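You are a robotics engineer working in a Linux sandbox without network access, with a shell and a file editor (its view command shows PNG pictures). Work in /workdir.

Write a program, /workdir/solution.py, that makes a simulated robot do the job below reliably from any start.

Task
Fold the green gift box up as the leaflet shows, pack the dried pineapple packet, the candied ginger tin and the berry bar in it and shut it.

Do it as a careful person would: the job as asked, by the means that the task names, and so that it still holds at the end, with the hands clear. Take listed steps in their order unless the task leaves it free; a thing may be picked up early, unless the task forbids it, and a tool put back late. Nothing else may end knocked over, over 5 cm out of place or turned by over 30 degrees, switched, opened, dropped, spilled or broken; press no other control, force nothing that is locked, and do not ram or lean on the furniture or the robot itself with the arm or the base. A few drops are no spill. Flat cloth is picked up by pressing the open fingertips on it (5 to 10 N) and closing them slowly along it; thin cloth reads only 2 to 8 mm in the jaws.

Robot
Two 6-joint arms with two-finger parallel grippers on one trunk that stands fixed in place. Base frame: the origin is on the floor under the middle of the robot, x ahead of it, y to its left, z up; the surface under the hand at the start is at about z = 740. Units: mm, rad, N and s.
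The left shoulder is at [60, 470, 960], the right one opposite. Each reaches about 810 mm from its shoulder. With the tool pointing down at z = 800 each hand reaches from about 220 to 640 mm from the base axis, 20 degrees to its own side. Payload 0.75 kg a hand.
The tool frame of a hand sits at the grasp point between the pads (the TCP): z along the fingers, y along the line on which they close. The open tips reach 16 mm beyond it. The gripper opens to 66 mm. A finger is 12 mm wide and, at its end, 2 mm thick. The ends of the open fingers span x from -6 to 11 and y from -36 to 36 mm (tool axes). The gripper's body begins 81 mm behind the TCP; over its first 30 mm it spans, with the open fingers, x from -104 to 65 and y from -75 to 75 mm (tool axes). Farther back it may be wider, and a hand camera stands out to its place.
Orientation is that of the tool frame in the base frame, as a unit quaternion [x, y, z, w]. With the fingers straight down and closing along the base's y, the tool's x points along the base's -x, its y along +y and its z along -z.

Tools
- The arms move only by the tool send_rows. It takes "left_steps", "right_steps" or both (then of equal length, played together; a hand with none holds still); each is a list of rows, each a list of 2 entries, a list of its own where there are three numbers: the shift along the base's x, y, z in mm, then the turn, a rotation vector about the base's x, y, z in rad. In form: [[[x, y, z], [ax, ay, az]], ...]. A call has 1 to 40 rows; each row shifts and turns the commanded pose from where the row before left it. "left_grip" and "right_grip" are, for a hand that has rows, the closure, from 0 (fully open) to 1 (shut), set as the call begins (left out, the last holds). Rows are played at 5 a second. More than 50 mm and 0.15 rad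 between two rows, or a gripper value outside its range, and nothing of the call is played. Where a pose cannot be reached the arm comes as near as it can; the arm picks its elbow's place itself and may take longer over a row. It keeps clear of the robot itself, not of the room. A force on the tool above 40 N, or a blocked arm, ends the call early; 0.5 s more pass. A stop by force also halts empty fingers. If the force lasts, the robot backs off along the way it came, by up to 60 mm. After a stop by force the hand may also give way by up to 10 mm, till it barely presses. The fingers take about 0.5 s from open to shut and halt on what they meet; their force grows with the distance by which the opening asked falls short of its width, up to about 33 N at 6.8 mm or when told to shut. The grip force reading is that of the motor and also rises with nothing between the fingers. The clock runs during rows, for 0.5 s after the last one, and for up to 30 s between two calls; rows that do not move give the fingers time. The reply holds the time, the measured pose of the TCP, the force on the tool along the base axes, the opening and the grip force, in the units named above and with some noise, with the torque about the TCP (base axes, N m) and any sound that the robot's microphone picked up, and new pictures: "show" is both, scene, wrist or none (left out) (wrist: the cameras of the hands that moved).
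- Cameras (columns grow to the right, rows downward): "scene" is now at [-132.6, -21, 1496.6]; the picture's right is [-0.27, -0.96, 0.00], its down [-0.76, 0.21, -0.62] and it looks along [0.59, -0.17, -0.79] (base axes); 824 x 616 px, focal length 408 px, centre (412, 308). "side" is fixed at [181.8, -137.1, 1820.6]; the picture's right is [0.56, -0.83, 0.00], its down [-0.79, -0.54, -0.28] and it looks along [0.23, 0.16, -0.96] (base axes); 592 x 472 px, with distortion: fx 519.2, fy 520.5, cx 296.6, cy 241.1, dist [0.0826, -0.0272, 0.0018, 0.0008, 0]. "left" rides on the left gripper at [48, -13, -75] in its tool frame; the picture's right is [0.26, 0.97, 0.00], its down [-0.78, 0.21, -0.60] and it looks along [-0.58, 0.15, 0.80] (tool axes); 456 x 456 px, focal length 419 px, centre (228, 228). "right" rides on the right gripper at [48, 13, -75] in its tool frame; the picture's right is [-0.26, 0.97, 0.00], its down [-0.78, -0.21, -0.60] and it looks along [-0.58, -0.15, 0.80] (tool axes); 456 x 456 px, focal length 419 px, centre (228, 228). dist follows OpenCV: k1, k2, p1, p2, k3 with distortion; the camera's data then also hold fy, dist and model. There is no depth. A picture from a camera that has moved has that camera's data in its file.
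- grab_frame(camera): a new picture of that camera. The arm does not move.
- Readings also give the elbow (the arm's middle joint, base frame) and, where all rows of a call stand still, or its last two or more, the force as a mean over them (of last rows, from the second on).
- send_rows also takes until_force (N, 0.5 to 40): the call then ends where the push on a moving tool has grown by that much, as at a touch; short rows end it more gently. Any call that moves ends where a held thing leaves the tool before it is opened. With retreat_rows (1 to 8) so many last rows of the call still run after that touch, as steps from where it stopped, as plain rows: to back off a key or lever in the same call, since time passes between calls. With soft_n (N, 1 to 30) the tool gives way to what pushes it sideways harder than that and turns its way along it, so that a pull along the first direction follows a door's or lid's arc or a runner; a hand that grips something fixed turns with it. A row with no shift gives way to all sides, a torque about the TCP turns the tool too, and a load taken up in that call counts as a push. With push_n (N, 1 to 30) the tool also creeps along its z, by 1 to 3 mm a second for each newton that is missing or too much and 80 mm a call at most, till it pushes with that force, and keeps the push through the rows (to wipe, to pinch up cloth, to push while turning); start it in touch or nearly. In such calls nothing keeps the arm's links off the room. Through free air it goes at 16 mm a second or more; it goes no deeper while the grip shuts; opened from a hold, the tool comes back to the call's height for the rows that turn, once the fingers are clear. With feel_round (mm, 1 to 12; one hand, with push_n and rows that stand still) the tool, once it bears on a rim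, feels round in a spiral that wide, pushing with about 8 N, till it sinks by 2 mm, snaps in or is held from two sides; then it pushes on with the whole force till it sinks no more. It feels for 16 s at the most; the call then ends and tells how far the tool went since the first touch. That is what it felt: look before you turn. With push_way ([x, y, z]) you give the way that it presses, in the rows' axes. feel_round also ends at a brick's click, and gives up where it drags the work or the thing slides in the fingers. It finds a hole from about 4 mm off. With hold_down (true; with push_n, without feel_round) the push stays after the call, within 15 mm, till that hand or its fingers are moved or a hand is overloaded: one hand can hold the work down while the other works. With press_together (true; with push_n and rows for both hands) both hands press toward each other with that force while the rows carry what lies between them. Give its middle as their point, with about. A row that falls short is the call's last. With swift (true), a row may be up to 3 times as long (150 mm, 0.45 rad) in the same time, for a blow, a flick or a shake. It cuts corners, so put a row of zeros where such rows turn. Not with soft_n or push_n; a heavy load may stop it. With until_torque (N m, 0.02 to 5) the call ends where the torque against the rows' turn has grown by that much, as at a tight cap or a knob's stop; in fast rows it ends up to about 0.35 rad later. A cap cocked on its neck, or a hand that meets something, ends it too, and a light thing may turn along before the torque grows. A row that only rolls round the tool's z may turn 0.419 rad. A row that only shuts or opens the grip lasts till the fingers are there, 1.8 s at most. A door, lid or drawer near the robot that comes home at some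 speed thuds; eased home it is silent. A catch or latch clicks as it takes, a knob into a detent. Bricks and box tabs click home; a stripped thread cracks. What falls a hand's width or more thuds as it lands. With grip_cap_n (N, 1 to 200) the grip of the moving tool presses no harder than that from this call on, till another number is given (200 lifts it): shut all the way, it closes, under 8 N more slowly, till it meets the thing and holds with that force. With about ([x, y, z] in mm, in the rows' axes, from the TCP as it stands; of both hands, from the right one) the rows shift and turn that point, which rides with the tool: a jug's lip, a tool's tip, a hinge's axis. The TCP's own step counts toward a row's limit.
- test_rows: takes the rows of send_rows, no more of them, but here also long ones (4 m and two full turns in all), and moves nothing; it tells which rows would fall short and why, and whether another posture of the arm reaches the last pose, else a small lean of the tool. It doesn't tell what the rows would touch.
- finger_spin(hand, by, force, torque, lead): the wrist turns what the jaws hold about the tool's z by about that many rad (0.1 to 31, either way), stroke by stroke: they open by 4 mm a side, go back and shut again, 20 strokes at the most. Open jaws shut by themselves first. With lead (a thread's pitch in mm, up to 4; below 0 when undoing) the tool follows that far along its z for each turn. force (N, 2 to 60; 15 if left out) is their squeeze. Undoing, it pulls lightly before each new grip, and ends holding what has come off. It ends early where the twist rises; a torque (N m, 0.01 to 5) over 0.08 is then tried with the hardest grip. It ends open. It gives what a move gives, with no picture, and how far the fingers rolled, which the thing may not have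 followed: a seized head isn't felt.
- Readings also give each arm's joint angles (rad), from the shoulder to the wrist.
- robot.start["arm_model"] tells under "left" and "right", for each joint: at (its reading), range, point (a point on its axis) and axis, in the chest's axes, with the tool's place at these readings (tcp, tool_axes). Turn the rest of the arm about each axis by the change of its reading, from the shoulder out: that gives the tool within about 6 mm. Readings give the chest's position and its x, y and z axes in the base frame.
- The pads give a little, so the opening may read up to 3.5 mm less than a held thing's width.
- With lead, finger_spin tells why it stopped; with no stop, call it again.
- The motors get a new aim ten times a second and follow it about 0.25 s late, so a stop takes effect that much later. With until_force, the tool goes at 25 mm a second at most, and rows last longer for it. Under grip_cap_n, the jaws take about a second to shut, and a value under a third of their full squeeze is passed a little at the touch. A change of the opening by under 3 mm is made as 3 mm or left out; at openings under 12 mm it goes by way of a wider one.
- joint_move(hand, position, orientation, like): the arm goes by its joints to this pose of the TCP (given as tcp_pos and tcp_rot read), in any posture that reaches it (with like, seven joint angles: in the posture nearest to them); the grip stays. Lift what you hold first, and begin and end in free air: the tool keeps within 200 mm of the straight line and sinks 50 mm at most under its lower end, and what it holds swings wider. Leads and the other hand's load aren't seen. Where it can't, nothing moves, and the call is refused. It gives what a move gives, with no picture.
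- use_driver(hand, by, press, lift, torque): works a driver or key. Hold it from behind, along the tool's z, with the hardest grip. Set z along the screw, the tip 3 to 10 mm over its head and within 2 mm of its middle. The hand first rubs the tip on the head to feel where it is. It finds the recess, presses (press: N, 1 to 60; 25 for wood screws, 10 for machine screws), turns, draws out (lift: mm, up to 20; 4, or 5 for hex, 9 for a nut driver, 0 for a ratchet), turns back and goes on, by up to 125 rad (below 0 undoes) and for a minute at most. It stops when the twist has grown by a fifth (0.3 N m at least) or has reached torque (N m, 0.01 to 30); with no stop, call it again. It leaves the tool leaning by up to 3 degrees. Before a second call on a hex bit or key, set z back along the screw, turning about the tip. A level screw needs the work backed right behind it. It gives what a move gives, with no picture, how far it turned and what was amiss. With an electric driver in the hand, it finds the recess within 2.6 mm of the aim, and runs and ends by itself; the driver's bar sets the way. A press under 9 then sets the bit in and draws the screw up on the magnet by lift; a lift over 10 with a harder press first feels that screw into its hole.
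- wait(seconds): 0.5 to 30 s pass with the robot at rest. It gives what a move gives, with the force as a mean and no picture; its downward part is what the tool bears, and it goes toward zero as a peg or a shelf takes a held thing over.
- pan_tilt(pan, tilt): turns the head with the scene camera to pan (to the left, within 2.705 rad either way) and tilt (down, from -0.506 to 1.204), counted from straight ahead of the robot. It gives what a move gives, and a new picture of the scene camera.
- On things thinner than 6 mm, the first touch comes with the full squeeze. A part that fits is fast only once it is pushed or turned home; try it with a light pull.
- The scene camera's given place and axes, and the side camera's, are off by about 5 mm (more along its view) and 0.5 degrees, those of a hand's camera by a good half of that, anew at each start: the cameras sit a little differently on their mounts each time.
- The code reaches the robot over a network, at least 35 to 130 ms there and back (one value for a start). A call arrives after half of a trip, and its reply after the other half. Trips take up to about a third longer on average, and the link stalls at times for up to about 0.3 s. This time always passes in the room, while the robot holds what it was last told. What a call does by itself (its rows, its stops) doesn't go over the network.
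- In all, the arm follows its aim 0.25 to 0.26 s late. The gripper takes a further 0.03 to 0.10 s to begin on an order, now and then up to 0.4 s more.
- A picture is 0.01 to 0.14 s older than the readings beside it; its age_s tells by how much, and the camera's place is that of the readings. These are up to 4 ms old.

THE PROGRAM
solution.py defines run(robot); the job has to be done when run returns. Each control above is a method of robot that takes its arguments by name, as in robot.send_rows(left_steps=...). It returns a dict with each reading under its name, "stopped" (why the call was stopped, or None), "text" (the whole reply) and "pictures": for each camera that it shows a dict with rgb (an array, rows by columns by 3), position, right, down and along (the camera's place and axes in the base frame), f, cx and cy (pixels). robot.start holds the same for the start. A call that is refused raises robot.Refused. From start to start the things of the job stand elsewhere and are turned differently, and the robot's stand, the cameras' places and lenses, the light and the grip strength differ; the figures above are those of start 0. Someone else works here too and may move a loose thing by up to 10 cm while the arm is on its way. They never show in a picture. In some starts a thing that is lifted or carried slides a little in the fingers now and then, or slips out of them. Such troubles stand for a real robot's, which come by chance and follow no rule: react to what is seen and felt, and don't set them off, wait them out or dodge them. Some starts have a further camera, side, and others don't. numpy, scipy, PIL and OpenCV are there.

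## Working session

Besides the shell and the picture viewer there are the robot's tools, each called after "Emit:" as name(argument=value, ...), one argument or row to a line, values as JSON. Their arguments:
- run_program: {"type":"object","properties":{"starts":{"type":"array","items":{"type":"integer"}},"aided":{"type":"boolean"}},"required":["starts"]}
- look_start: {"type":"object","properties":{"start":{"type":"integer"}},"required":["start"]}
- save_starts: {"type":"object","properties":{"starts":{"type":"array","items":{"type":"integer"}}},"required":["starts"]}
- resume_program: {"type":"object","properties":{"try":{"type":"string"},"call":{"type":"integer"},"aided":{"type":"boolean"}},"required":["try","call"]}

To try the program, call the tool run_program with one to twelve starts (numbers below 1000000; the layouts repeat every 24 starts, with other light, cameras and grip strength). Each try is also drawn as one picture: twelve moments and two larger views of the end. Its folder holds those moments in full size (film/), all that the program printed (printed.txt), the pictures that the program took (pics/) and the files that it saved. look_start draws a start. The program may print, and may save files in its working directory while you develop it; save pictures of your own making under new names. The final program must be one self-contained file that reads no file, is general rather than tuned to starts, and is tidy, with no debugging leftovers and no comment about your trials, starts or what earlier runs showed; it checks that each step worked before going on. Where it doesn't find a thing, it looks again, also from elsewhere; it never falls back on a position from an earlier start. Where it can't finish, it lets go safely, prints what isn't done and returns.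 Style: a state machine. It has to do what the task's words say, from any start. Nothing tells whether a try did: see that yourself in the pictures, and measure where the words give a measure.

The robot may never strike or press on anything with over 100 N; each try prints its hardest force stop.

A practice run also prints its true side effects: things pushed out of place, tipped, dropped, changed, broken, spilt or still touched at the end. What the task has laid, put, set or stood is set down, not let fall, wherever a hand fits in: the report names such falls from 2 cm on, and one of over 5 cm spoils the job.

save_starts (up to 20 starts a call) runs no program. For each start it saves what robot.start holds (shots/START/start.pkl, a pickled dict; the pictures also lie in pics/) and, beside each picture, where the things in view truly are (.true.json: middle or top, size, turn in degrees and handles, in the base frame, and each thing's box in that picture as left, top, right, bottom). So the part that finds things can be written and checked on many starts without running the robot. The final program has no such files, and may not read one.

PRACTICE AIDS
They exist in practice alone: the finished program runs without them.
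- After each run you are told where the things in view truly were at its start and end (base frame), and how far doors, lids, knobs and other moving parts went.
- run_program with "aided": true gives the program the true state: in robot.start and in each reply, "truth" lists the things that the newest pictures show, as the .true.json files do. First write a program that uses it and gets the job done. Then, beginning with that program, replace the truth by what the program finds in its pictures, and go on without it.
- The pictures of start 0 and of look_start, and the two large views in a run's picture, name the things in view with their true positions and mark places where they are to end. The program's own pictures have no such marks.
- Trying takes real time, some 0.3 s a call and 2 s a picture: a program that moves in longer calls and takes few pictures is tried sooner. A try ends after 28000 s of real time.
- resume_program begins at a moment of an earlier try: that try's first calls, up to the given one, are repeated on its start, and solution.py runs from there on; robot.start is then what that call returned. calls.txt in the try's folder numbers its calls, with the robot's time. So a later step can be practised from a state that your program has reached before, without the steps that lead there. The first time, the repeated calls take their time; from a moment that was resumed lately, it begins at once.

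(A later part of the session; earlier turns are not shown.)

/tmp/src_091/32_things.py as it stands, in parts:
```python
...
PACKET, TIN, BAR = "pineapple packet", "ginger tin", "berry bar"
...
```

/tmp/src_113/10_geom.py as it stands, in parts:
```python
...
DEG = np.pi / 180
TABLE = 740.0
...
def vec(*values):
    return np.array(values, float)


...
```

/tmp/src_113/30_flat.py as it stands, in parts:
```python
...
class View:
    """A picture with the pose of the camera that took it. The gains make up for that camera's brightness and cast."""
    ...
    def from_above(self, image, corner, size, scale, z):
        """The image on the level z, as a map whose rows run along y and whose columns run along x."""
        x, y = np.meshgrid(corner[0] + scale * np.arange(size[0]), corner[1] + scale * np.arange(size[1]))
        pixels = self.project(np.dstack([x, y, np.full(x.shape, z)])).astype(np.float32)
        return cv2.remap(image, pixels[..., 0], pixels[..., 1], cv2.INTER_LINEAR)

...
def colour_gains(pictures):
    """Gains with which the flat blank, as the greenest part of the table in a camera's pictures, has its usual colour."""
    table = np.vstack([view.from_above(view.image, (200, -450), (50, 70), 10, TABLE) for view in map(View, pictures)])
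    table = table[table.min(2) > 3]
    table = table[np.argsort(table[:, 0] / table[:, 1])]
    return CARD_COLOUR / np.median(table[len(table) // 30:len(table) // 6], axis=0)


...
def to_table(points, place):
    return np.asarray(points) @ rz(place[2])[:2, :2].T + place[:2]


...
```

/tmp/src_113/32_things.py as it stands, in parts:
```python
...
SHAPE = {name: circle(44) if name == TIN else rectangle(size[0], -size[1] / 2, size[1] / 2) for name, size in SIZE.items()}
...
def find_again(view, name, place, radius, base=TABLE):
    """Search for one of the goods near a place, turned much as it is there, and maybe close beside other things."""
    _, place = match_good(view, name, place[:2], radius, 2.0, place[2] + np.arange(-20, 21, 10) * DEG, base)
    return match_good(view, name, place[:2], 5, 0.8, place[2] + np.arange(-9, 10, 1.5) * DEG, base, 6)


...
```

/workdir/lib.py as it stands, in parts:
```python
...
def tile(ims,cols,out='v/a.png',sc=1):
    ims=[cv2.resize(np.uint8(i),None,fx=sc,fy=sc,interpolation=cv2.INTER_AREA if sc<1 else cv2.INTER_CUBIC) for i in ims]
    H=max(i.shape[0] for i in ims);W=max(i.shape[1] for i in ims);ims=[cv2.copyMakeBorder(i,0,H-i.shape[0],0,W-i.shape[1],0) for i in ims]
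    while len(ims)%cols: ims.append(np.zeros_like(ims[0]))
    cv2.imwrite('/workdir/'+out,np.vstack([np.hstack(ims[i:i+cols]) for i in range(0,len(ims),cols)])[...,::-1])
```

View /workdir/v/a.png

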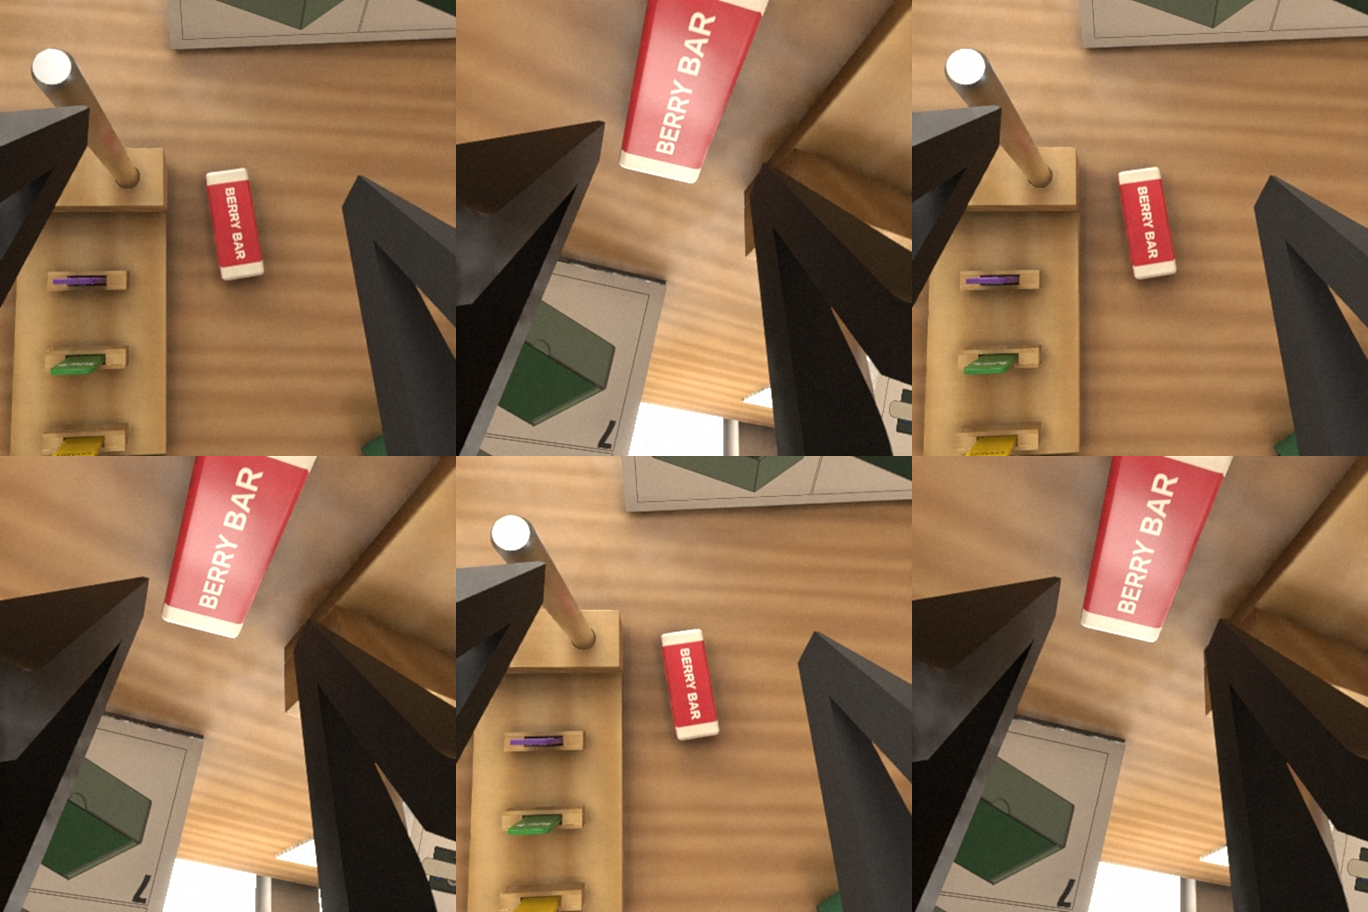

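```bash
cd /workdir && cat src/90_exp.py | head -150; cat mk.sh; grep -n "class View" -A70 src/30_flat.py | head -130; cat runs/113_start6042/pics/796_left.json
```

```text
# ---- experiment helpers
import traceback, os
CREASES = [name for name in PANELS if name != "floor"]
TRUE={'front wall':'front','back wall':'back','lid':'lid','tuck flap':'tuck'}
SHORT={'front':'F','back':'B','lid':'Lid','tuck':'Tk'}
for s_ in HANDS:
    for a_,b_,c_ in (('front ear','front ear','FE'),('back ear','back ear','BE'),('outer wall','outer','O'),('wall top','top','T'),('inner wall','inner','I'),('lid wing','wing','W')):
        TRUE[s_+' '+a_]=s_+' '+b_;SHORT[s_+' '+b_]=s_[0]+c_
def angle_text(A,m=1.5): return ' '.join('%s=%.0f'%(SHORT[n],A[n]) for n in CREASES if abs(A.get(n,0))>m)
def truth_text(r):
    T=r.get('truth',[])
    return ' '.join(['~%d,%d,%d/%d/%d'%(*t['centre'],t['yaw'],t['tilt']) for t in T if t['name']=='green gift box']+[angle_text({TRUE[t['name'][15:]]:t['now'] for t in T if t['name'].startswith('green gift box') and 'now' in t})])
def good_name(n): return next((g for g,k in ((PACKET,'pineapple'),(TIN,'ginger'),(BAR,'berry')) if k in n),None)
class Spy:
    def __init__(s,robot): s.robot=robot; s.start=robot.start; s.Refused=robot.Refused; s.n=0; s.last=robot.start; s.keys=set(robot.start)|{'left_mean force','right_mean force'}; s.true={t['name']:t for t in robot.start.get('truth',[])}; s.job=None
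    def __getattr__(s,name):
        f=getattr(s.robot,name)
        def call(**k):
            r=f(**k); s.last=r; s.n+=1
            for t in r.get('truth',[]): s.true[t['name']]=t
            for line in r['text'].split('\n'):
                if line.split(':')[0] not in s.keys and 'joints allow' not in line and 'stops so far' not in line and name!='grab_frame': trace('   TEXT',s.n,line[:160])
            if name=='send_rows' and s.job is not None:
                j=s.job
                for h in HANDS:
                    if h+'_steps' in k:
                        a=j.arms[h];a.read(r);B=(lambda p:np.round(j.box.local(p)+(0,0,CARD/2),1)) if j.box is not None else np.round
                        print(s.n,[f.name for f in traceback.extract_stack()[:-1] if f.name not in('send','play','stroke','go','call','wrapped','run','exp','<module>')][-3:],h[0],B(a.tip(a.goal)),'is',B(a.tip()),'gap',a.gap,'F',np.round(rz(-j.box.place[2])@a.force) if j.box is not None else '',truth_text(r),file=j.detail,flush=True)
            return r
        return call
STEPS='scoop_wing raise_wing crease_front raise_back raise_front shift_by_front fold_ear crease_side fold_side lift_wall press_side shift_by_wall pack reseat raise_lid fold_wing fold_tuck shut_lid press_lid drag_blank make_room fetch drag_good free_hands calibrate_arm'.split()
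def logged(n):
    def wrapped(s,*a,**k):
        if n!='make_room': trace('STEP',n,*[x for x in a if isinstance(x,str)],'call',s.robot.n)
        s.step=n+' '+' '.join(x for x in a if isinstance(x,str));s.stale=True
        try: return getattr(super(Lab,s),n)(*a,**k)
        except Failed as e:
            trace('FAILED',e,[f.name for f in traceback.extract_tb(e.__traceback__)][1:]);s.fails+=1
            if s.fails>s.max_fails: raise KeyboardInterrupt
            raise
        except Exception as e:
            trace('BUG',repr(e),[(f.name,f.lineno) for f in traceback.extract_tb(e.__traceback__)]);raise KeyboardInterrupt
    return wrapped
class Lab(Job):
    max_fails=3;until=None;use_truth=True
    def __init__(s,robot):
        _OUT[0]=open('out.txt','w');s.detail=open('detail.txt','w'); super().__init__(Spy(robot)); s.robot.job=s; s.shots=[];s.pics={}; s.gauge=None; s.step='';s.stale=True;s.fails=0;s.k=0
    def play(s,goals,gaps=None,*a,**k):
        if s.box is not None:
            for h,g in goals.items():
                o=s.arms[OTHER[h]];A=s.arms[h];gap=(gaps or {}).get(h,A.gap);os_=o.surface();th=s.things()
                w={'hands':min(min(A.clearance(q,gap,os_)) for q in g[::2]),'fixed':min(A.headroom(q) for q in g),'things':min(A.clearance(q,gap,th)[0] for q in g[::2])}
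                w={n:round(x) for n,x in w.items() if x<5}
                if w: trace('   NEAR',s.robot.n+1,h,w)
            if s.gauge is not None and 'truth' in s.robot.last:
                for h,g in goals.items():
                    A=s.arms[h];gap=(gaps or {}).get(h,A.gap)
                    for n,P in s.true_things().items():
                        if min(np.linalg.norm(P.mean(0)-A.tip(q)) for q in g)>450: continue
                        c=np.min([A.clearance(q,gap,P) for q in g[::2]+g[-1:]],axis=0)
                        if c.min()<10: trace('   TRUENEAR',s.robot.n+1,s.step,h,n,np.round(c))
        super().play(goals,gaps,*a,**k)
    def true_things(s):
        T=s.__dict__.setdefault('TT',{})
        for t in s.robot.true.values():
            n=t['name']
            if 'centre' not in t or not t.get('size') or good_name(n) or 'gift box' in n: continue
            key=n+(str(t['centre'][:2]) if 'post' in n else '')
            if key in T: continue
            a,b,h=t['size'];lo,hi=t['foot_top_z']
            if hi<TABLE+3 or max(a,b)>600: continue
            P=block_surface(vec(-a/2,-b/2,lo),vec(a/2,b/2,hi),6)
            if 'float' in n: P=np.vstack([block_surface(vec(-12,-12,lo),vec(12,12,lo+30),6),block_surface(vec(-5,-5,lo),vec(5,5,hi),5)])
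            if 'holder' in n: P[:,2]=np.minimum(P[:,2],TABLE+24)
            T[key]=np.column_stack([to_table(P[:,:2],np.r_[vec(*t['centre'][:2])+s.gauge[:2],t['yaw']*DEG]),P[:,2]])
        return T
    def true_place(s):
        t=s.robot.true['green gift box'];return vec(t['centre'][0],t['centre'][1],t['yaw']*DEG)
    def true_box(s):
        return Box(s.true_place()+s.gauge,{TRUE[n[15:]]:t['now'] for n,t in s.robot.true.items() if n.startswith('green gift box') and 'now' in t})
    def true_goods(s):
        return {good_name(n):np.r_[np.array(t['centre'][:2])+s.gauge[:2],t['centre'][2],t.get('yaw',0),t.get('tilt',0)] for n,t in s.robot.true.items() if good_name(n) and 'centre' in t}
    def see_blank(s):
        v=super().see_blank()
        if 'green gift box' in s.robot.true:
            s.gauge=s.box.place-s.true_place();s.gauge[2]=wrap(s.gauge[2]);trace('blank',s.box.place[:2],round(s.box.place[2]/DEG,1),'gauge',s.gauge[:2],round(s.gauge[2]/DEG,1))
        return v
    def align(s):
        """align"""
        if s.box is not None and s.bench is not None: s.keep()
        return super().align()
    def see_good(s,name):
        name=super().see_good(name);p=s.goods[name];trace('  good',name,p[:2],round(p[2]/DEG),'true',s.true_goods().get(KIND[name]) if s.gauge is not None else '');return name
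    def record(s,kind,pics,guess,before):
        (lambda d:pickle.dump(d,open('shot_%d.pkl'%s.robot.n,'wb')))(dict(kind=kind,step=s.step,n=s.robot.n,pics={c:pics[c] for c in ('scene',LEFT,RIGHT) if c in pics},true=dict(s.robot.true),gauge=s.gauge,guess=(guess.place,guess.angles),before=(before.place,before.angles),locked=set(s.locked),fit=(s.box.place,s.box.angles),arms={h:dict(a.__dict__) for h,a in s.arms.items()},goods=dict(s.goods),packed=dict(s.packed)))
    def look(s):
        if s.reply is s.seen_after: return s.box.angles
        guess,before=s.box,s.seen_box;s.pics={}
        try: super().look()
        finally: s.record('look',s.pics,guess,before);s.pics={}
        extra=''
        if 'truth' in s.robot.last:
            t=s.true_box();A=lambda b:{n:b.angles[n]+b.angles[PANELS[n][0]] if 'inner' in n else b.angles[n] for n in CREASES if 'top' not in n}
            big={n:A(s.box)[n]-A(t)[n] for n in A(t)};d=s.box.place-t.place
            if np.hypot(*d[:2])>2.5 or abs(wrap(d[2]))>1.5*DEG or max(map(abs,big.values()))>5: extra='ERR %.1f %.1f %.1f '%(*d[:2],wrap(d[2])/DEG)+angle_text(big,4)
        trace('LOOK',s.box.place[:2].round(),round(s.box.place[2]/DEG),angle_text(s.box.angles,4),extra,*['%s:%s'%(g[:3],np.round(np.r_[to_local(p[:2],s.box.place),p[2:]])) for g,p in s.true_goods().items() if g in map(KIND.get,s.packed)])
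        s.keep()
        if s.until and s.until(s): raise KeyboardInterrupt
        return s.box.angles
    def scene(s):
        v=super().scene();s.pics['scene']=v.picture;return v
    def hand_view(s,name,picture=None):
        v=super().hand_view(name,picture);s.pics.setdefault(name,v.picture);return v
    def keep(s):
        d={k:v for k,v in s.__dict__.items() if k in('goods','packed','gauge','locked','clicks','unsure','gains')}
        pickle.dump(dict(d=d,arms={h:dict(a.__dict__) for h,a in s.arms.items()},box=(s.box.place,s.box.angles),n=s.robot.n,true=s.robot.true),open('state_%d.pkl'%s.robot.n,'wb'))
        if not os.path.exists('bench.pkl'): pickle.dump(s.bench.__dict__,open('bench.pkl','wb'));trace('holder',s.bench.find_holder(),'true',[t['centre'] for n,t in s.robot.true.items() if 'basil' in n])
    def load(s,run,n):
        d=pickle.load(open('/workdir/runs/%s/state_%d.pkl'%(run,n),'rb'));s.gains={c:np.ones(3) for c in ('scene',)+HANDS};s.__dict__.update(d['d']);s.box=s.seen_box=Box(*d['box']);s.seen_scene=s.scene();s.seen_after=s.reply;s.robot.n=d['n'];s.robot.true=d['true'];s.stale=False
        s.bench=Bench.__new__(Bench);s.bench.__dict__.update(pickle.load(open('/workdir/runs/%s/bench.pkl'%run,'rb')))
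        for h in HANDS: s.arms[h].__dict__.update(d['arms'][h])
    def run_from(s,state):
        s.survey=state;s.run()
    def snap(s,tag,cams=('scene',)):
        for c in cams:
            p=s.robot.grab_frame(camera=c)['pictures'][c];im=p['rgb'][...,::-1]
            if c in('scene','side'):
                u,v=np.int32(View(p).project(s.box.point(0,30,30)));im=cv2.copyMakeBorder(im,200,200,200,200,0)[v+200-114:v+200+114,u+200-114:u+200+114];im=cv2.resize(im,None,fx=2,fy=2,interpolation=cv2.INTER_CUBIC)
            cv2.imwrite('s%02d_%s.png'%(s.k,tag),cv2.convertScaleAbs(im,alpha=1.35));s.k+=1
for n_ in STEPS: setattr(Lab,n_,logged(n_))
def run(robot):
    if 'left' not in robot.start.get('pictures',{}) or 'right' not in robot.start['pictures']:
        st=pickle.load(open('/workdir/shots/12/start.pkl','rb'));robot.start.update({k:v for k,v in st.items() if k not in robot.start or k=='pictures'})
    s=Lab(robot);t0=time.time()
    try: exp(s)
    except (Exception,KeyboardInterrupt):
        e=sys.exc_info();trace('ABORT',repr(e[1])[:200],[(f.name,f.lineno) for f in traceback.extract_tb(e[2])][1:] if e[0] is not KeyboardInterrupt else '')
    trace('END calls',s.robot.n,'real',round(time.time()-t0),'cpu',round(time.process_time()),'MB',__import__('resource').getrusage(0).ru_maxrss//1024)

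#!/bin/bash
cd /workdir; cat src/[0-5]*.py src/90_exp.py - > solution.py; python3 -m py_compile solution.py
30:class View:
31-    """A picture with the pose of the camera that took it. The gains make up for that camera's brightness and cast."""
32-
33-    def __init__(self, picture, pose=None, gains=(1, 1, 1)):
34-        self.picture = picture
35-        self.at, self.axes = pose or picture_pose(picture)
36-        self.f, self.centre = picture["f"], vec(picture["cx"], picture["cy"]) - 0.5
37-        self.image = cv2.GaussianBlur(np.minimum(picture["rgb"] * np.float32(gains), np.float32(255 * min(1, *gains))), (0, 0), 0.8)
38-        red, green = self.image[..., 0], self.image[..., 1]
39-        self.greenness = (green - red) / (green + red + 20)
40-
41-    def project(self, points):
42-        local = (np.asarray(points, float) - self.at) @ self.axes
43-        return local[..., :2] / np.maximum(local[..., 2:], 1) * self.f + self.centre
44-
45-    def rays(self, pixels):
46-        return np.column_stack([(pixels - self.centre) / self.f, np.ones(len(pixels))])
47-
48-    def on_level(self, pixels, z, pose=None):
49-        """Where the pixels' rays meet the level z, and their depths there."""
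50-        at, axes = pose or (self.at, self.axes)
51-        rays = self.rays(pixels) @ axes.T
52-        depth = (z - at[2]) / np.minimum(rays[:, 2], -1e-3)
53-        return at[:2] + rays[:, :2] * depth[:, None], depth
54-
55-    def from_above(self, image, corner, size, scale, z):
56-        """The image on the level z, as a map whose rows run along y and whose columns run along x."""
57-        x, y = np.meshgrid(corner[0] + scale * np.arange(size[0]), corner[1] + scale * np.arange(size[1]))
58-        pixels = self.project(np.dstack([x, y, np.full(x.shape, z)])).astype(np.float32)
59-        return cv2.remap(image, pixels[..., 0], pixels[..., 1], cv2.INTER_LINEAR)
60-
61-    def card_mask(self):
62-        mask = (self.greenness > 0.08) & (self.image[..., 1] > 1.12 * self.image[..., 2])
63-        return cv2.morphologyEx(mask.astype(np.uint8), cv2.MORPH_OPEN, np.ones((3, 3)))
64-
65-    def wood_mask(self):
66-        mask = (self.greenness < -0.04) & (self.image[..., 0] > 1.3 * self.image[..., 2]) & (self.image[..., 0] > 55)
67-        return cv2.morphologyEx(mask.astype(np.uint8), cv2.MORPH_OPEN, np.ones((3, 3)))
68-
69-    def bare_mask(self, blank):
70-        """Pixels that show the bare table or the flat blank on it."""
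71-        warmth, wood = np.log((self.image[..., 0] + 20) / (self.image[..., 2] + 20)), self.wood_mask() > 0
72-        bare = np.zeros(wood.shape, np.uint8)
73-        if wood.mean() > 0.1:
74-            bare = wood & (abs(warmth - np.percentile(warmth[wood], 75)) < 0.25)
75-            bare &= abs(self.greenness - np.percentile(self.greenness[wood], 35)) < 0.09
76-            bare = cv2.erode(np.uint8(bare) * 255, np.ones((3, 3)))
77-        rim = np.column_stack([to_table((RIM + 10 * RIM_NORMALS)[::8], blank), np.full(len(RIM[::8]), TABLE)])
78-        return cv2.fillConvexPoly(bare, cv2.convexHull(np.int32(self.project(rim))), 255)
79-
80-    def card_border(self):
81-        """Sub-pixel points where green card meets the wooden table."""
82-        contours = [c[:, 0] for c in cv2.findContours(self.card_mask(), cv2.RETR_EXTERNAL, cv2.CHAIN_APPROX_NONE)[0]
83-                    if len(c) > 60]
84-        if not contours:
85-            return np.zeros((0, 2))
86-        u, v = np.vstack(contours).T
87-        height, width = self.greenness.shape
88-        keep = cv2.dilate(self.wood_mask(), np.ones((9, 9)))[v, u] > 0
89-        keep &= (u > 3) & (v > 3) & (u < width - 4) & (v < height - 4)
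90-        u, v = u[keep], v[keep]
91-        normals = -np.column_stack([cv2.Sobel(self.greenness, -1, 1, 0, ksize=5)[v, u],
92-                                    cv2.Sobel(self.greenness, -1, 0, 1, ksize=5)[v, u]])
93-        normals /= np.linalg.norm(normals, axis=1, keepdims=True) + 1e-9
94-        pixels, shifts = np.column_stack([u, v]), np.arange(-4, 4.01, 0.25)
95-        profile = sample(self.image[..., 1] - self.image[..., 0], pixels[:, None] + normals[:, None] * shifts[:, None])
96-        profile, good = profile - (profile[:, :1] + profile[:, -1:]) / 2, (profile[:, 0] > 5) & (profile[:, -1] < -5)
97-        k, i = np.argmax(profile < 0, axis=1).clip(1), np.arange(len(pixels))
98-        shift = shifts[k - 1] + 0.25 * profile[i, k - 1] / (profile[i, k - 1] - profile[i, k] + 1e-9)
99-        return (pixels + normals * shift.clip(-4, 4)[:, None])[good]
100-
{"position": [527.7, 152.4, 869.4], "right": [-0.3, 0.9526, -0.0514], "down": [0.5311, 0.2116, 0.8204], "along": [0.7924, 0.2188, -0.5694], "f": 419.0, "cx": 228.0, "cy": 228.0, "age_s": 0.018}
```

```bash
cd /workdir && cat src/42_look.py; ls
```

```text
# ---------------------------------------------------------------- looking

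GOOD_SCORE = 0.53


class Observer(Planner):
    """Calibrates the arms and keeps track of the box and the goods."""

    def __init__(self, robot):
        super().__init__(robot)
        self.gains = {}  # of each camera's colours
        self.locked = set()  # the side walls whose tabs are home
        self.seen_box = self.seen_scene = self.seen_after = None  # at the last look: box, scene, the reply before it

    def scene(self):
        return View(self.robot.grab_frame(camera="scene")["pictures"]["scene"], gains=self.gains["scene"])

    def hand_view(self, name, picture=None):
        picture = picture or self.robot.grab_frame(camera=name)["pictures"][name]
        return View(picture, self.arms[name].camera(picture), self.gains[name])

    def turn_head(self, x, y):
        self.note(self.robot.pan_tilt(pan=float(np.arctan2(y, x + 150)), tilt=float(np.arctan2(750, np.hypot(x + 140, y)))))
        return self.reply["pictures"]["scene"]

    def view_from(self, name, target, eyes):
        """Take a hand's camera to the first of the eye points that it can reach, and look at the target."""
        arm, points = self.arms[name], self.obstacles(name)
        at, axes = arm.camera_in_tool()
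        for eye in eyes:
            turns = [tool_frame(target - eye, (1, 0.01, 0)) @ rz(roll * DEG) @ axes.T for roll in range(0, 360, 15)]
            goals = [q for q in (arm.solve(eye - R @ at, R, 0.1) for R in turns) if q is not None]
            for q in sorted(goals, key=lambda q: np.linalg.norm((q - self.parked(name)) / JOINT_STEP)):
                if self.room(name, q, OPEN, points) > 30:
                    self.travel(name, q, OPEN, rest=2, show="wrist")
                    return self.hand_view(name, self.reply["pictures"][name])
        raise Failed(f"the {name} camera finds no place from which to see {np.round(target)}")

    def view_from_above(self, name, spot, turn=0.0):
        """A steep view of a spot on the table; turn shifts the eye round it."""
        target = np.r_[spot[:2], TABLE + 20]
        home = rz(turn) @ unit((SHOULDER[name] - target) * (1, 1, 0))
        return self.view_from(name, target, [target + UP * height + rz(aside) @ home * back for back in (40, 110, 190, 280)
                                             for height in (290, 370) for aside in (0, 0.7, -0.7)])

    def map_bench(self, views):
        """Add views to the map of what stands on the table."""
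        for view in views:
            self.bench.add(view)
        self.bench.update()

    def telling_poses(self, name, seed):
        """Joint angles from which pictures of the flat blank tell most about an arm's errors."""
        arm, points, rng = self.arms[name], self.obstacles(name), np.random.default_rng(seed)
        at, axes = arm.camera_in_tool()
        options = []
        for _ in range(12000):
            R = rot(np.r_[rng.normal(0, 0.35, 2) - (0.25 * arm.side, 0), 0]) @ rz(rng.uniform(-1.6, 1.6)) @ DOWN
            target = self.box.point(rng.uniform(-90, 90), rng.uniform(-30, 100))
            p = target - (R @ axes)[:, 2] * rng.uniform(210, 560) - R @ at
            q = arm.solve(p, R, 0.12) if (R @ axes)[2, 2] < -0.55 and 230 < p[0] < 540 and p[2] > TABLE + 110 else None
            if q is not None and abs(q[3]) < 1.4 and abs(q[5]) < 2.4 and self.room(name, q, OPEN, points) > 55:
                options.append((q, information(arm, q, target)))
            if len(options) == 250:
                break
        known, chosen = np.eye(len(arm.error)), []
        while options and len(chosen) < 8:
            q, gain = options.pop(int(np.argmax([np.linalg.slogdet(known + gain)[1] for _, gain in options])))
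            known, chosen = known + gain, chosen + [q]
        return chosen

    def calibrate_arm(self, name):
        """Calibrate an arm on the flat blank. Gives the views that were taken meanwhile."""
        arm = self.arms[name]
        for seed in range(3):
            poses, pictures, scenes = self.telling_poses(name, seed), [], []
            while poses:
                q = poses.pop(int(np.argmin([abs((q - arm.goal) / JOINT_STEP).max() for q in poses])))
                self.travel(name, q, OPEN, margin=45, rest=2, show="wrist")
                pictures.append(self.reply["pictures"][name])
                scenes += [self.scene()] if len(poses) in (1, 4) else []
            self.park(name)
            before = self.box.place
            self.see_blank()
            self.gains[name] = colour_gains(pictures)
            unmoved = np.linalg.norm(self.box.point(0, 200) - Box(before).point(0, 200)) < 2
            if unmoved and calibrate(arm, [self.hand_view(name, picture) for picture in pictures], before):
                return itertools.chain(scenes, (self.hand_view(name, picture) for picture in pictures))
        raise Failed(f"the {name} arm's pictures do not agree")

    def see_blank(self):
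        """Find the flat blank with the scene camera. Gives the view."""
        for aside in (0, 120, -120):
            picture = self.turn_head(430, -50 + aside)
            gains = colour_gains([picture])
            view = View(picture, gains=gains)
            place = find_blank(view)
            if place is not None:
                self.box = self.seen_box = Box(place)
                self.gains["scene"], self.seen_scene = gains, view
                return view
        raise Failed("the flat box is nowhere to be seen")

    def hand_sight(self, name, view):
        p, R = self.arms[name].pose()
        finger = FINGER_SURFACE[:56] + (0, self.arms[name].gap / 2, 0)
        return Sight(view, [p + finger * (1, side, 1) @ R.T for side in (1, -1)])

    def look(self):
        """Measure the box from the head and from both hands, nearer by if need be. Gives the angles of its creases."""
        if self.reply is self.seen_after:
            return self.box.angles
        self.park(*HANDS)
        for name in HANDS:
            self.travel(name, self.parked(name), OPEN, rest=3)
        scene = self.scene()
        sights = [Sight(scene)] + [self.hand_sight(name, self.hand_view(name)) for name in HANDS]
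        fixed = {f"{name} {part}": 90 for name in self.locked for part in ("top", "inner", "front ear", "back ear")}
        guesses = [self.box.bent(fixed), self.seen_box.bent(fixed)]
        for shift, turn, nearer in ((84, 24, ()), (264, 176, ()), (84, 48, HANDS)):
            for name in nearer:
                sights.append(self.hand_sight(name, self.view_from_above(name, guesses[0].place)))
                self.park(name)
            box = BoxFinder(sights, guesses, fixed).find(shift, turn)
            agreement = [sight.agreement(Shape(box)) for sight in sights]
            trace("  agreement", np.array(agreement))
            if np.median(agreement) > 0.78:
                self.box = self.seen_box = box.bent({"floor": 0})
                self.seen_scene, self.seen_after = scene, self.reply
                return self.box.angles
            guesses = [guess.moved(box.place) for guess in guesses] if turn > 90 else guesses
        raise Failed("the box cannot be made out")

    def confirm_box(self):
        """Make sure that the box has not been moved since the last look: card and table have not changed places."""
        views = self.scene(), self.seen_scene
        if min(cv2.erode(a.card_mask() & b.wood_mask(), np.ones((5, 5))).sum() for a, b in (views, views[::-1])) > 25:
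            raise Failed("the box has been moved")

    def match_on_table(self, view, name, middle, radius):
        """Score, name and place of one of the goods in a view. One that has been handled may have fallen on its side."""
        matches = []
        for lying in (KIND[name], TIPPED[KIND[name]]) if name in self.unsure or name not in GOODS else [name]:
            score, place = find_good(view, lying, middle, radius)
            matches.append((score - 0.2 * (self.bench.room([place])[0] < 0) - 0.04 * (lying not in GOODS), lying, place))
        return max(matches, key=lambda match: match[0])

    def see_good(self, name):
        """Find one of the goods on the table from close by: where it was last, else where it may be, else anywhere.

        Gives the name that it has as it now lies."""
        self.park(RIGHT)
        for spot in self.spots_for(name):
            try:
                score, lying, place = self.match_on_table(self.view_from_above(LEFT, spot), name, spot, 150)
                if score > GOOD_SCORE - 0.1 and np.linalg.norm(place[:2] - spot[:2]) > 40:
                    score, lying, place = self.match_on_table(self.view_from_above(LEFT, place), name, place, 30)
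            except Failed:
                continue
            if score > GOOD_SCORE:
                self.goods.pop(name, None)
                self.unsure.discard(name)
                self.goods[lying] = place
                return lying
        raise Failed(f"the {name} is nowhere to be seen")

    def find_unsure(self):
        for name in sorted(self.unsure):
            self.see_good(name)

    def spots_for(self, name):
        if name in self.goods:
            yield self.goods[name]
        self.park(LEFT)
        yield self.match_on_table(self.scene(), name, (450, 50), 330)[2]
        for x, y in itertools.product((320, 520), (100, 280, -80)):
            yield vec(x, y)
__pycache__
dbg.py
det.sh
dev
dry.py
dryall.sh
drymap.py
drytrue.py
ds.py
ed.py
edge_data.py
ends.py
ev.py
f.sh
fin.py
fuzz.py
last.sh
lay.py
layouts.pkl
lib.py
log.sh
mine.py
mk.sh
mont.py
moved.py
mp.py
off.py
old_exp
pics
runs
shots
show.py
solution.py
src
src_old
start0
sum.py
t6.py
t7.py
t8.py
t9.py
tops.py
unused.py
v
view4.py
```

```bash
cd /workdir && cat lib.py; sed -n 1,29p src/30_flat.py; grep -h "before pick" runs/*/out.txt | awk '{print}' | grep "berry bar" | tail -60 | cut -c1-170
```

```text
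import glob,pickle,sys
exec(''.join(open(f).read() for f in sorted(glob.glob('/workdir/src/[0-5]*.py'))))
def arms_of(d):
    st=pickle.load(open('/workdir/shots/12/start.pkl','rb'));A={h:Arm(h,st) for h in HANDS}
    for h in HANDS: A[h].__dict__.update(d['arms'][h])
    return A
def views_of(d):
    A=arms_of(d);return [View(x['pic'],A[x['cam']].camera(x['pic']) if x['cam'] in HANDS else None) for x in d['shots']]
def tile(ims,cols,out='v/a.png',sc=1):
    ims=[cv2.resize(np.uint8(i),None,fx=sc,fy=sc,interpolation=cv2.INTER_AREA if sc<1 else cv2.INTER_CUBIC) for i in ims]
    H=max(i.shape[0] for i in ims);W=max(i.shape[1] for i in ims);ims=[cv2.copyMakeBorder(i,0,H-i.shape[0],0,W-i.shape[1],0) for i in ims]
    while len(ims)%cols: ims.append(np.zeros_like(ims[0]))
    cv2.imwrite('/workdir/'+out,np.vstack([np.hstack(ims[i:i+cols]) for i in range(0,len(ims),cols)])[...,::-1])

# ---------------------------------------------------------------- the flat blank

CARD = 1.5
CARD_COLOUR = vec(60, 90, 62)
# Right half of the blank's outline. Box frame: origin under the middle of the floor, y toward the lid.
HALF_OUTLINE = np.array([
    (0, -90.2), (3.9, -91.1), (5.9, -92), (9.3, -95.4), (11.2, -101), (83.5, -101), (84.8, -99.5), (105.4, -98),
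    (130.3, -83.6), (130.2, -57.4), (125.1, -52), (135.4, -51.9), (136.7, -48.9), (189, -45.8), (189, 45.8),
    (136.7, 48.9), (135.4, 51.9), (125.1, 52), (130.2, 57.4), (130.2, 83.5), (105.4, 97.9), (84.8, 99.5),
    (77.1, 101.8), (90.6, 107.1), (100.6, 115.8), (111.2, 130.4), (119.2, 145.2), (119.2, 181.2), (78.5, 195.5),
    (77.1, 199.9), (73.4, 201.1), (73.2, 224.3), (71.4, 231.8), (66.9, 238.4), (60.6, 242.9), (52.9, 245), (0, 245)])
OUTLINE = np.vstack([HALF_OUTLINE, (HALF_OUTLINE * (-1, 1))[-2:0:-1]])


def along_polygon(corners, step):
    """Evenly spread points on a counter-clockwise polygon, and the outward normals there."""
    points, normals = [], []
    for a, b in zip(corners, np.roll(corners, -1, axis=0)):
        n = max(1, int(np.linalg.norm(b - a) / step))
        points.append(a + np.outer((np.arange(n) + 0.5) / n, b - a))
        normals.append(np.tile(unit((b[1] - a[1], a[0] - b[0])), (n, 1)))
    return np.vstack(points), np.vstack(normals)


RIM, RIM_NORMALS = along_polygon(OUTLINE, 0.5)
RIM_TREE = cKDTree(RIM)


  before pick berry bar left 0.73 [0.8 0.  0. ] [ 0.  0. 11.] [ 0.  0. -1.]
  before pick berry bar left 0.43 [15.2  6.   0. ] [ 0.  0. 11.] [-0.21  0.   -0.98]
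  before pick berry bar left 0.53 [ 0.    0.   -0.03] [ 0.  0. 11.] [-0.21  0.   -0.98]
  before pick berry bar left 0.65 [-1.2  2.   0. ] [ 0.    0.   11.98] [-0.5  -0.32 -0.8 ]
  before pick berry bar left 0.74 [0.8 0.  0. ] [ 0.  0. 11.] [ 0.  0. -1.]
  before pick berry bar left 0.77 [-0.8 -0.8  0. ] [ 0.  0. 11.] [ 0.26  0.   -0.97]
  before pick berry bar left 0.7 [-0.8  -0.8   0.03] [ 0.  0. 11.] [ 0.  0. -1.]
  before pick berry bar left 0.7 [-2.8  0.   0. ] [ 0.  0. 11.] [ 0.  0. -1.]
  before pick berry bar left 0.64 [1.2 2.  0. ] [ 0.  0. 11.] [ 0.  0. -1.]
  before pick berry bar left 0.71 [0.   0.8  0.03] [ 0.  0. 11.] [ 0.  0. -1.]
  before pick berry bar left 0.53 [-1.2  0.   0. ] [ 0.  0. 11.] [-0.21  0.   -0.98]
  before pick berry bar left 0.81 [1.2 0.  0. ] [ 0.  0. 11.] [ 0.41  0.   -0.91]
  before pick berry bar left 0.67 [0. 0. 0.] [  0. -16.   9.] [ 0.26  0.   -0.97]
  before pick berry bar left 0.72 [0.   0.8  0.03] [ 0.  0. 11.] [ 0.  0. -1.]
  before pick berry bar left 0.69 [-2.8   0.   -0.03] [ 0.  0. 11.] [ 0.  0. -1.]
  before pick berry bar left 0.67 [0. 0. 0.] [ 0.  0. 11.] [ 0.  0. -1.]
  before pick berry bar left 0.71 [0. 0. 0.] [ 0.  0. 11.] [ 0.  0. -1.]
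  before pick berry bar left 0.59 [0.8 2.  0. ] [0. 0. 9.] [ 0.    0.21 -0.98]
  before pick berry bar left 0.7 [-0.8  -0.8   0.05] [ 0.  0. 11.] [ 0.  0. -1.]
  before pick berry bar left 0.65 [ 1.2   0.4  -0.05] [ 0.  0. 11.] [ 0.  0. -1.]
  before pick berry bar left 0.71 [0.8 0.8 0. ] [ 0.  0. 11.] [ 0.  0. -1.]
  before pick berry bar left 0.71 [-0.8  0.   0. ] [ 0.  0. 11.] [ 0.  0. -1.]
  before pick berry bar left 0.75 [-0.8  0.   0. ] [ 0.  0. 11.] [ 0.  0. -1.]
  before pick berry bar left 0.66 [0.8  1.6  0.03] [  0.  -16.   11.7] [ 0.26  0.36 -0.9 ]
  before pick berry bar left 0.74 [0. 0. 0.] [ 0.  0. 11.] [ 0.  0. -1.]
  before pick berry bar left 0.7 [-0.8 -2.   0. ] [ 0.  0. 11.] [ 0.  0. -1.]
  before pick berry bar left 0.7 [0. 0. 0.] [ 0.  0. 11.] [ 0.  0. -1.]
  before pick berry bar left 0.57 [0.8 0.8 0. ] [  0. -16.   9.] [-0.26  0.2  -0.94]
  before pick berry bar left 0.75 [0. 0. 0.] [ 0.  0. 11.] [ 0.  0. -1.]
  before pick berry bar left 0.16 [16.4   4.4   0.22] [ 0.  0. 11.] [ 0.  0. -1.]
  before pick berry bar left 0.67 [-0.8 -0.8  0. ] [ 0.  0. 11.] [-0.26  0.   -0.97]
  before pick berry bar left 0.71 [0.8 1.6 0. ] [ 0.  0. 11.] [ 0.  0. -1.]
  before pick berry bar left 0.53 [ 4.    0.8  -0.08] [ 0.  16.  11.7] [ 0.26  0.36 -0.9 ]
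  before pick berry bar left 0.18 [-10.8   15.2   -0.08] [ 0.  0. 11.] [ 0.  0. -1.]
  before pick berry bar left 0.73 [0. 0. 0.] [ 0.  0. 11.] [ 0.  0. -1.]
  before pick berry bar left 0.16 [17.2  15.2   0.07] [ 0.  0. 11.] [ 0.  0. -1.]
  before pick berry bar left 0.57 [ 0.  -1.6  0. ] [ 0.  0. 11.] [-0.26  0.   -0.97]
  before pick berry bar left 0.55 [ 0.  -1.2  0. ] [ 0.  0. 11.] [-0.21  0.   -0.98]
  before pick berry bar left 0.7 [ 0.8 -0.8  0. ] [0. 0. 9.] [-0.26 -0.2  -0.94]
  before pick berry bar left 0.72 [0.  0.8 0. ] [ 0.  0. 11.] [ 0.  0. -1.]
  before pick berry bar left 0.7 [-0.8  0.   0. ] [ 0.  0. 11.] [ 0.  0. -1.]
  before pick berry bar left 0.7 [ 0.8   0.   -0.05] [ 0.  0. 11.] [ 0.  0. -1.]
  before pick berry bar left 0.71 [ 0.  -0.8  0. ] [ 0.  0. 11.] [-0.21  0.   -0.98]
  before pick berry bar left 0.73 [ 0.   -0.8   0.05] [ 0.  0. 11.] [ 0.  0. -1.]
  before pick berry bar left 0.79 [0.8 0.  0. ] [ 0.  0. 11.] [ 0.41  0.   -0.91]
  before pick berry bar left 0.68 [ 1.2  -1.6  -0.03] [ 0.  0. 11.] [ 0.  0. -1.]
  before pick berry bar left 0.78 [0.  0.8 0. ] [ 0.  0. 11.] [ 0.21  0.   -0.98]
  before pick berry bar left 0.63 [-0.8 -2.   0. ] [ 0.  0. 11.] [-0.41  0.   -0.91]
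  before pick berry bar left 0.5 [0.  4.8 0. ] [ 0.  0. 11.] [-0.41  0.   -0.91]
  before pick berry bar left 0.64 [ 0.8 -0.8  0. ] [0. 0. 9.] [-0.26  0.2  -0.94]
  before pick berry bar left 0.7 [1.6  0.   0.03] [ 0.  0. 11.] [ 0.  0. -1.]
  before pick berry bar left 0.71 [-2.    0.   -0.03] [ 0.  0. 11.] [ 0.  0. -1.]
  before pick berry bar left 0.64 [-1.2 -0.8  0. ] [ 0.  0. 11.] [-0.26  0.   -0.97]
  before pick berry bar left 0.72 [ 0.   -1.6  -0.03] [ 0.  0. 11.] [ 0.  0. -1.]
  before pick berry bar left 0.7 [-4.  2.  0.] [ 0.  0. 11.] [ 0.  0. -1.]
  before pick berry bar left 0.62 [ 0.   -0.8   0.05] [0. 0. 9.] [-0.26  0.2  -0.94]
  before pick berry bar left 0.68 [-0.8  0.   0. ] [ 0.  0. 11.] [ 0.  0. -1.]
  before pick berry bar left 0.67 [ 1.6 -1.2  0. ] [ 0.  0. 11.] [ 0.  0. -1.]
  before pick berry bar left 0.72 [-1.2  1.2  0. ] [ 0.  0. 11.] [ 0.  0. -1.]
  before pick berry bar left 0.58 [-1.2   0.    0.03] [ 0.  0. 11.] [-0.41  0.   -0.91]
```

```bash
cd /workdir && cat > t10.py <<'E'
from lib import *
import json
from PIL import Image
def load(f):
    j=json.load(open(f+'.json'));j['rgb']=np.array(Image.open(f+'.png').convert('RGB'));return j
ims=[]
for n in ('796_left','811_left','781_left','792_left'):
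    p=load('runs/113_start6042/pics/'+n)
    pics=[load(f[:-4]) for f in sorted(glob.glob('runs/113_start6042/pics/0[0-2]*_left.png'))][1:9]
    v=View(p,gains=colour_gains(pics))
    for rad in (20,50):
        s,pl=find_again(v,BAR,vec(603,177,98*DEG),rad);print(n,rad,s,pl[:2],pl[2]/DEG)
    top=v.from_above(v.image,vec(603,177)-80,(320,320),0.5,TABLE+20).copy()
    cv2.polylines(top,[np.int32((to_table(SHAPE[BAR],pl)-vec(603,177)+80)*2)],True,(0,255,255),1)
    ims.append(top.clip(0,255))
tile(ims,4)
E
python3 t10.py
```

```text
796_left 20 0.5099054574966431 [610.2 174.2] 92.5
796_left 50 0.48576435446739197 [625.8 175. ] 92.5
811_left 20 0.505332350730896 [610.2 174.2] 93.99999999999999
811_left 50 0.47637635469436646 [625.8 175. ] 92.5
781_left 20 0.5169005990028381 [610.2 174.2] 92.5
781_left 50 0.507135808467865 [625.8 175. ] 92.5
792_left 20 0.8549726605415344 [607.  174.2] 92.5
792_left 50 0.8549726605415344 [607.  174.2] 92.5
```

View /workdir/v/a.png

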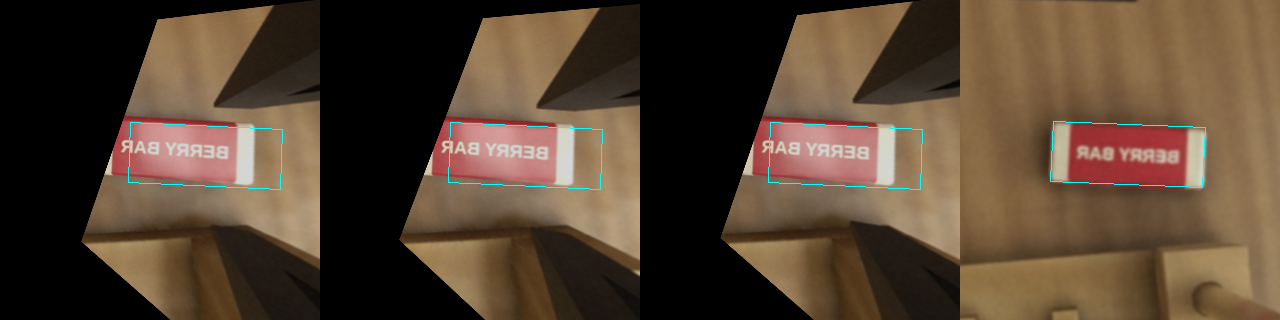

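```bash
cd /workdir && grep -n "reseated\|self.failures" src/*.py | grep -v 90_exp; cat ed.py; sed -n 1,60p src/40_plan.py
```

```text
src/40_plan.py:19:        self.reseated = collections.Counter()  # how often each has been moved in the box
src/40_plan.py:21:        self.failures = 0  # of steps, one after the other
src/44_goods.py:68:        if score < 0.4 or np.linalg.norm(seen[:2] - place[:2]) > 6 + 3 * min(self.failures, 2):
src/48_pack.py:67:        self.reseated[name] += 1
src/48_pack.py:103:        for name in in_order(name for name in self.packed if self.reseated[name] < 2)[::-1]:
src/50_job.py:12:        miss, share = self.stage(stage) - self.box.place, (1, 0.4, 0.16, 3)[self.failures % 4]
src/50_job.py:177:                state, self.failures = state(), 0
src/50_job.py:182:                self.failures += 1
def sub(f,a,b,n=1):
    import glob
    f=glob.glob('/workdir/src/'+f+'*')[0] if '/' not in f else f
    s=open(f).read(); assert a in s,(f,a); open(f,'w').write(s.replace(a,b,n))
def redef(f,name,text):
    """replace a method or function by name"""
    import glob,re
    f=glob.glob('/workdir/src/'+f+'*')[0];L=open(f).read().split('\n')
    i=next(k for k,l in enumerate(L) if re.match(r'\s*def %s\('%name,l));ind=len(L[i])-len(L[i].lstrip())
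    j=next((k for k in range(i+1,len(L)) if L[k].strip() and len(L[k])-len(L[k].lstrip())<=ind),len(L))
    while not L[j-1].strip(): j-=1
    new=text.strip('\n').split('\n') if text.strip() else []
    if not new and j<len(L) and not L[j].strip(): j+=1
    open(f,'w').write('\n'.join(L[:i]+new+L[j:]))


# ---------------------------------------------------------------- ways through free air

JOINT_STEP = vec(0.05, 0.05, 0.06, 0.12, 0.1, 0.13)


class Planner(Mover):
    """Takes a hand from place to place without touching the box, the things or the other arm."""

    def __init__(self, robot):
        super().__init__(robot)
        self.box = None
        self.bench = None
        self.goods = {}   # places of the goods that lie on the table
        self.packed = {}  # places, in the box's frame, of those that lie in the box
        self.unsure = set()  # the goods that have to be looked for again
        self.spots_tried = []  # where goods were to be put aside
        self.reseated = collections.Counter()  # how often each has been moved in the box
        self.in_hand = None  # name, grasp and former place of the one that is being carried
        self.failures = 0  # of steps, one after the other

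    def things(self, without=None):
        """Points on everything on the table but the box."""
        points = [np.zeros((0, 3)) if self.bench is None else self.bench.points]
        return np.vstack(points + [good_surface(name, place) for name, place in self.goods.items() if name != without])

    def obstacles(self, name, without=None):
        card = [] if self.box is None else [self.box.surface()]
        card += [good_surface(good, self.in_box(place), TABLE + CARD) for good, place in self.packed.items() if good != without]
        return np.vstack([self.arms[OTHER[name]].surface(), self.things(without)] + card)

    def in_box(self, place):
        """A place in the box's frame as a place on the table."""
        return np.r_[to_table(place[:2], self.box.place), place[2] + self.box.place[2]]

    def room(self, name, q, gap, points):
        """How far the hand, and what it carries, stay from the points, the table and the robot."""
        arm = self.arms[name]
        room = min(*arm.clearance(q, gap, points), arm.headroom(q), arm.tip(q)[2] - TABLE)
        if arm.carried is not None:
            p, R = arm.pose(q)
            carried, near = p + arm.carried @ R.T, points[abs(points - p).max(1) < 100]
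            room = min(room, carried[:, 2].min() - TABLE, cdist(carried, near).min(initial=60))
        return room

    def parked(self, name):
        """Joint angles at which a hand is out of the way and its camera looks at the work place."""
        arm = self.arms[name]
        eye, (at, axes) = vec(290, 350 * arm.side - 15, 1070), arm.camera_in_tool()
        R = tool_frame(vec(430, -15 - 70 * arm.side, TABLE + 20) - eye, UP) @ axes.T
        return arm.solve(eye - R @ at, R)

    def park(self, *names):
        """Take hands out of the way. One that is hemmed in goes last, and first straight to where it has most room."""
        hemmed_in = []
        for name in names:
            try:
                self.travel(name, self.parked(name))
            except HemmedIn:
```

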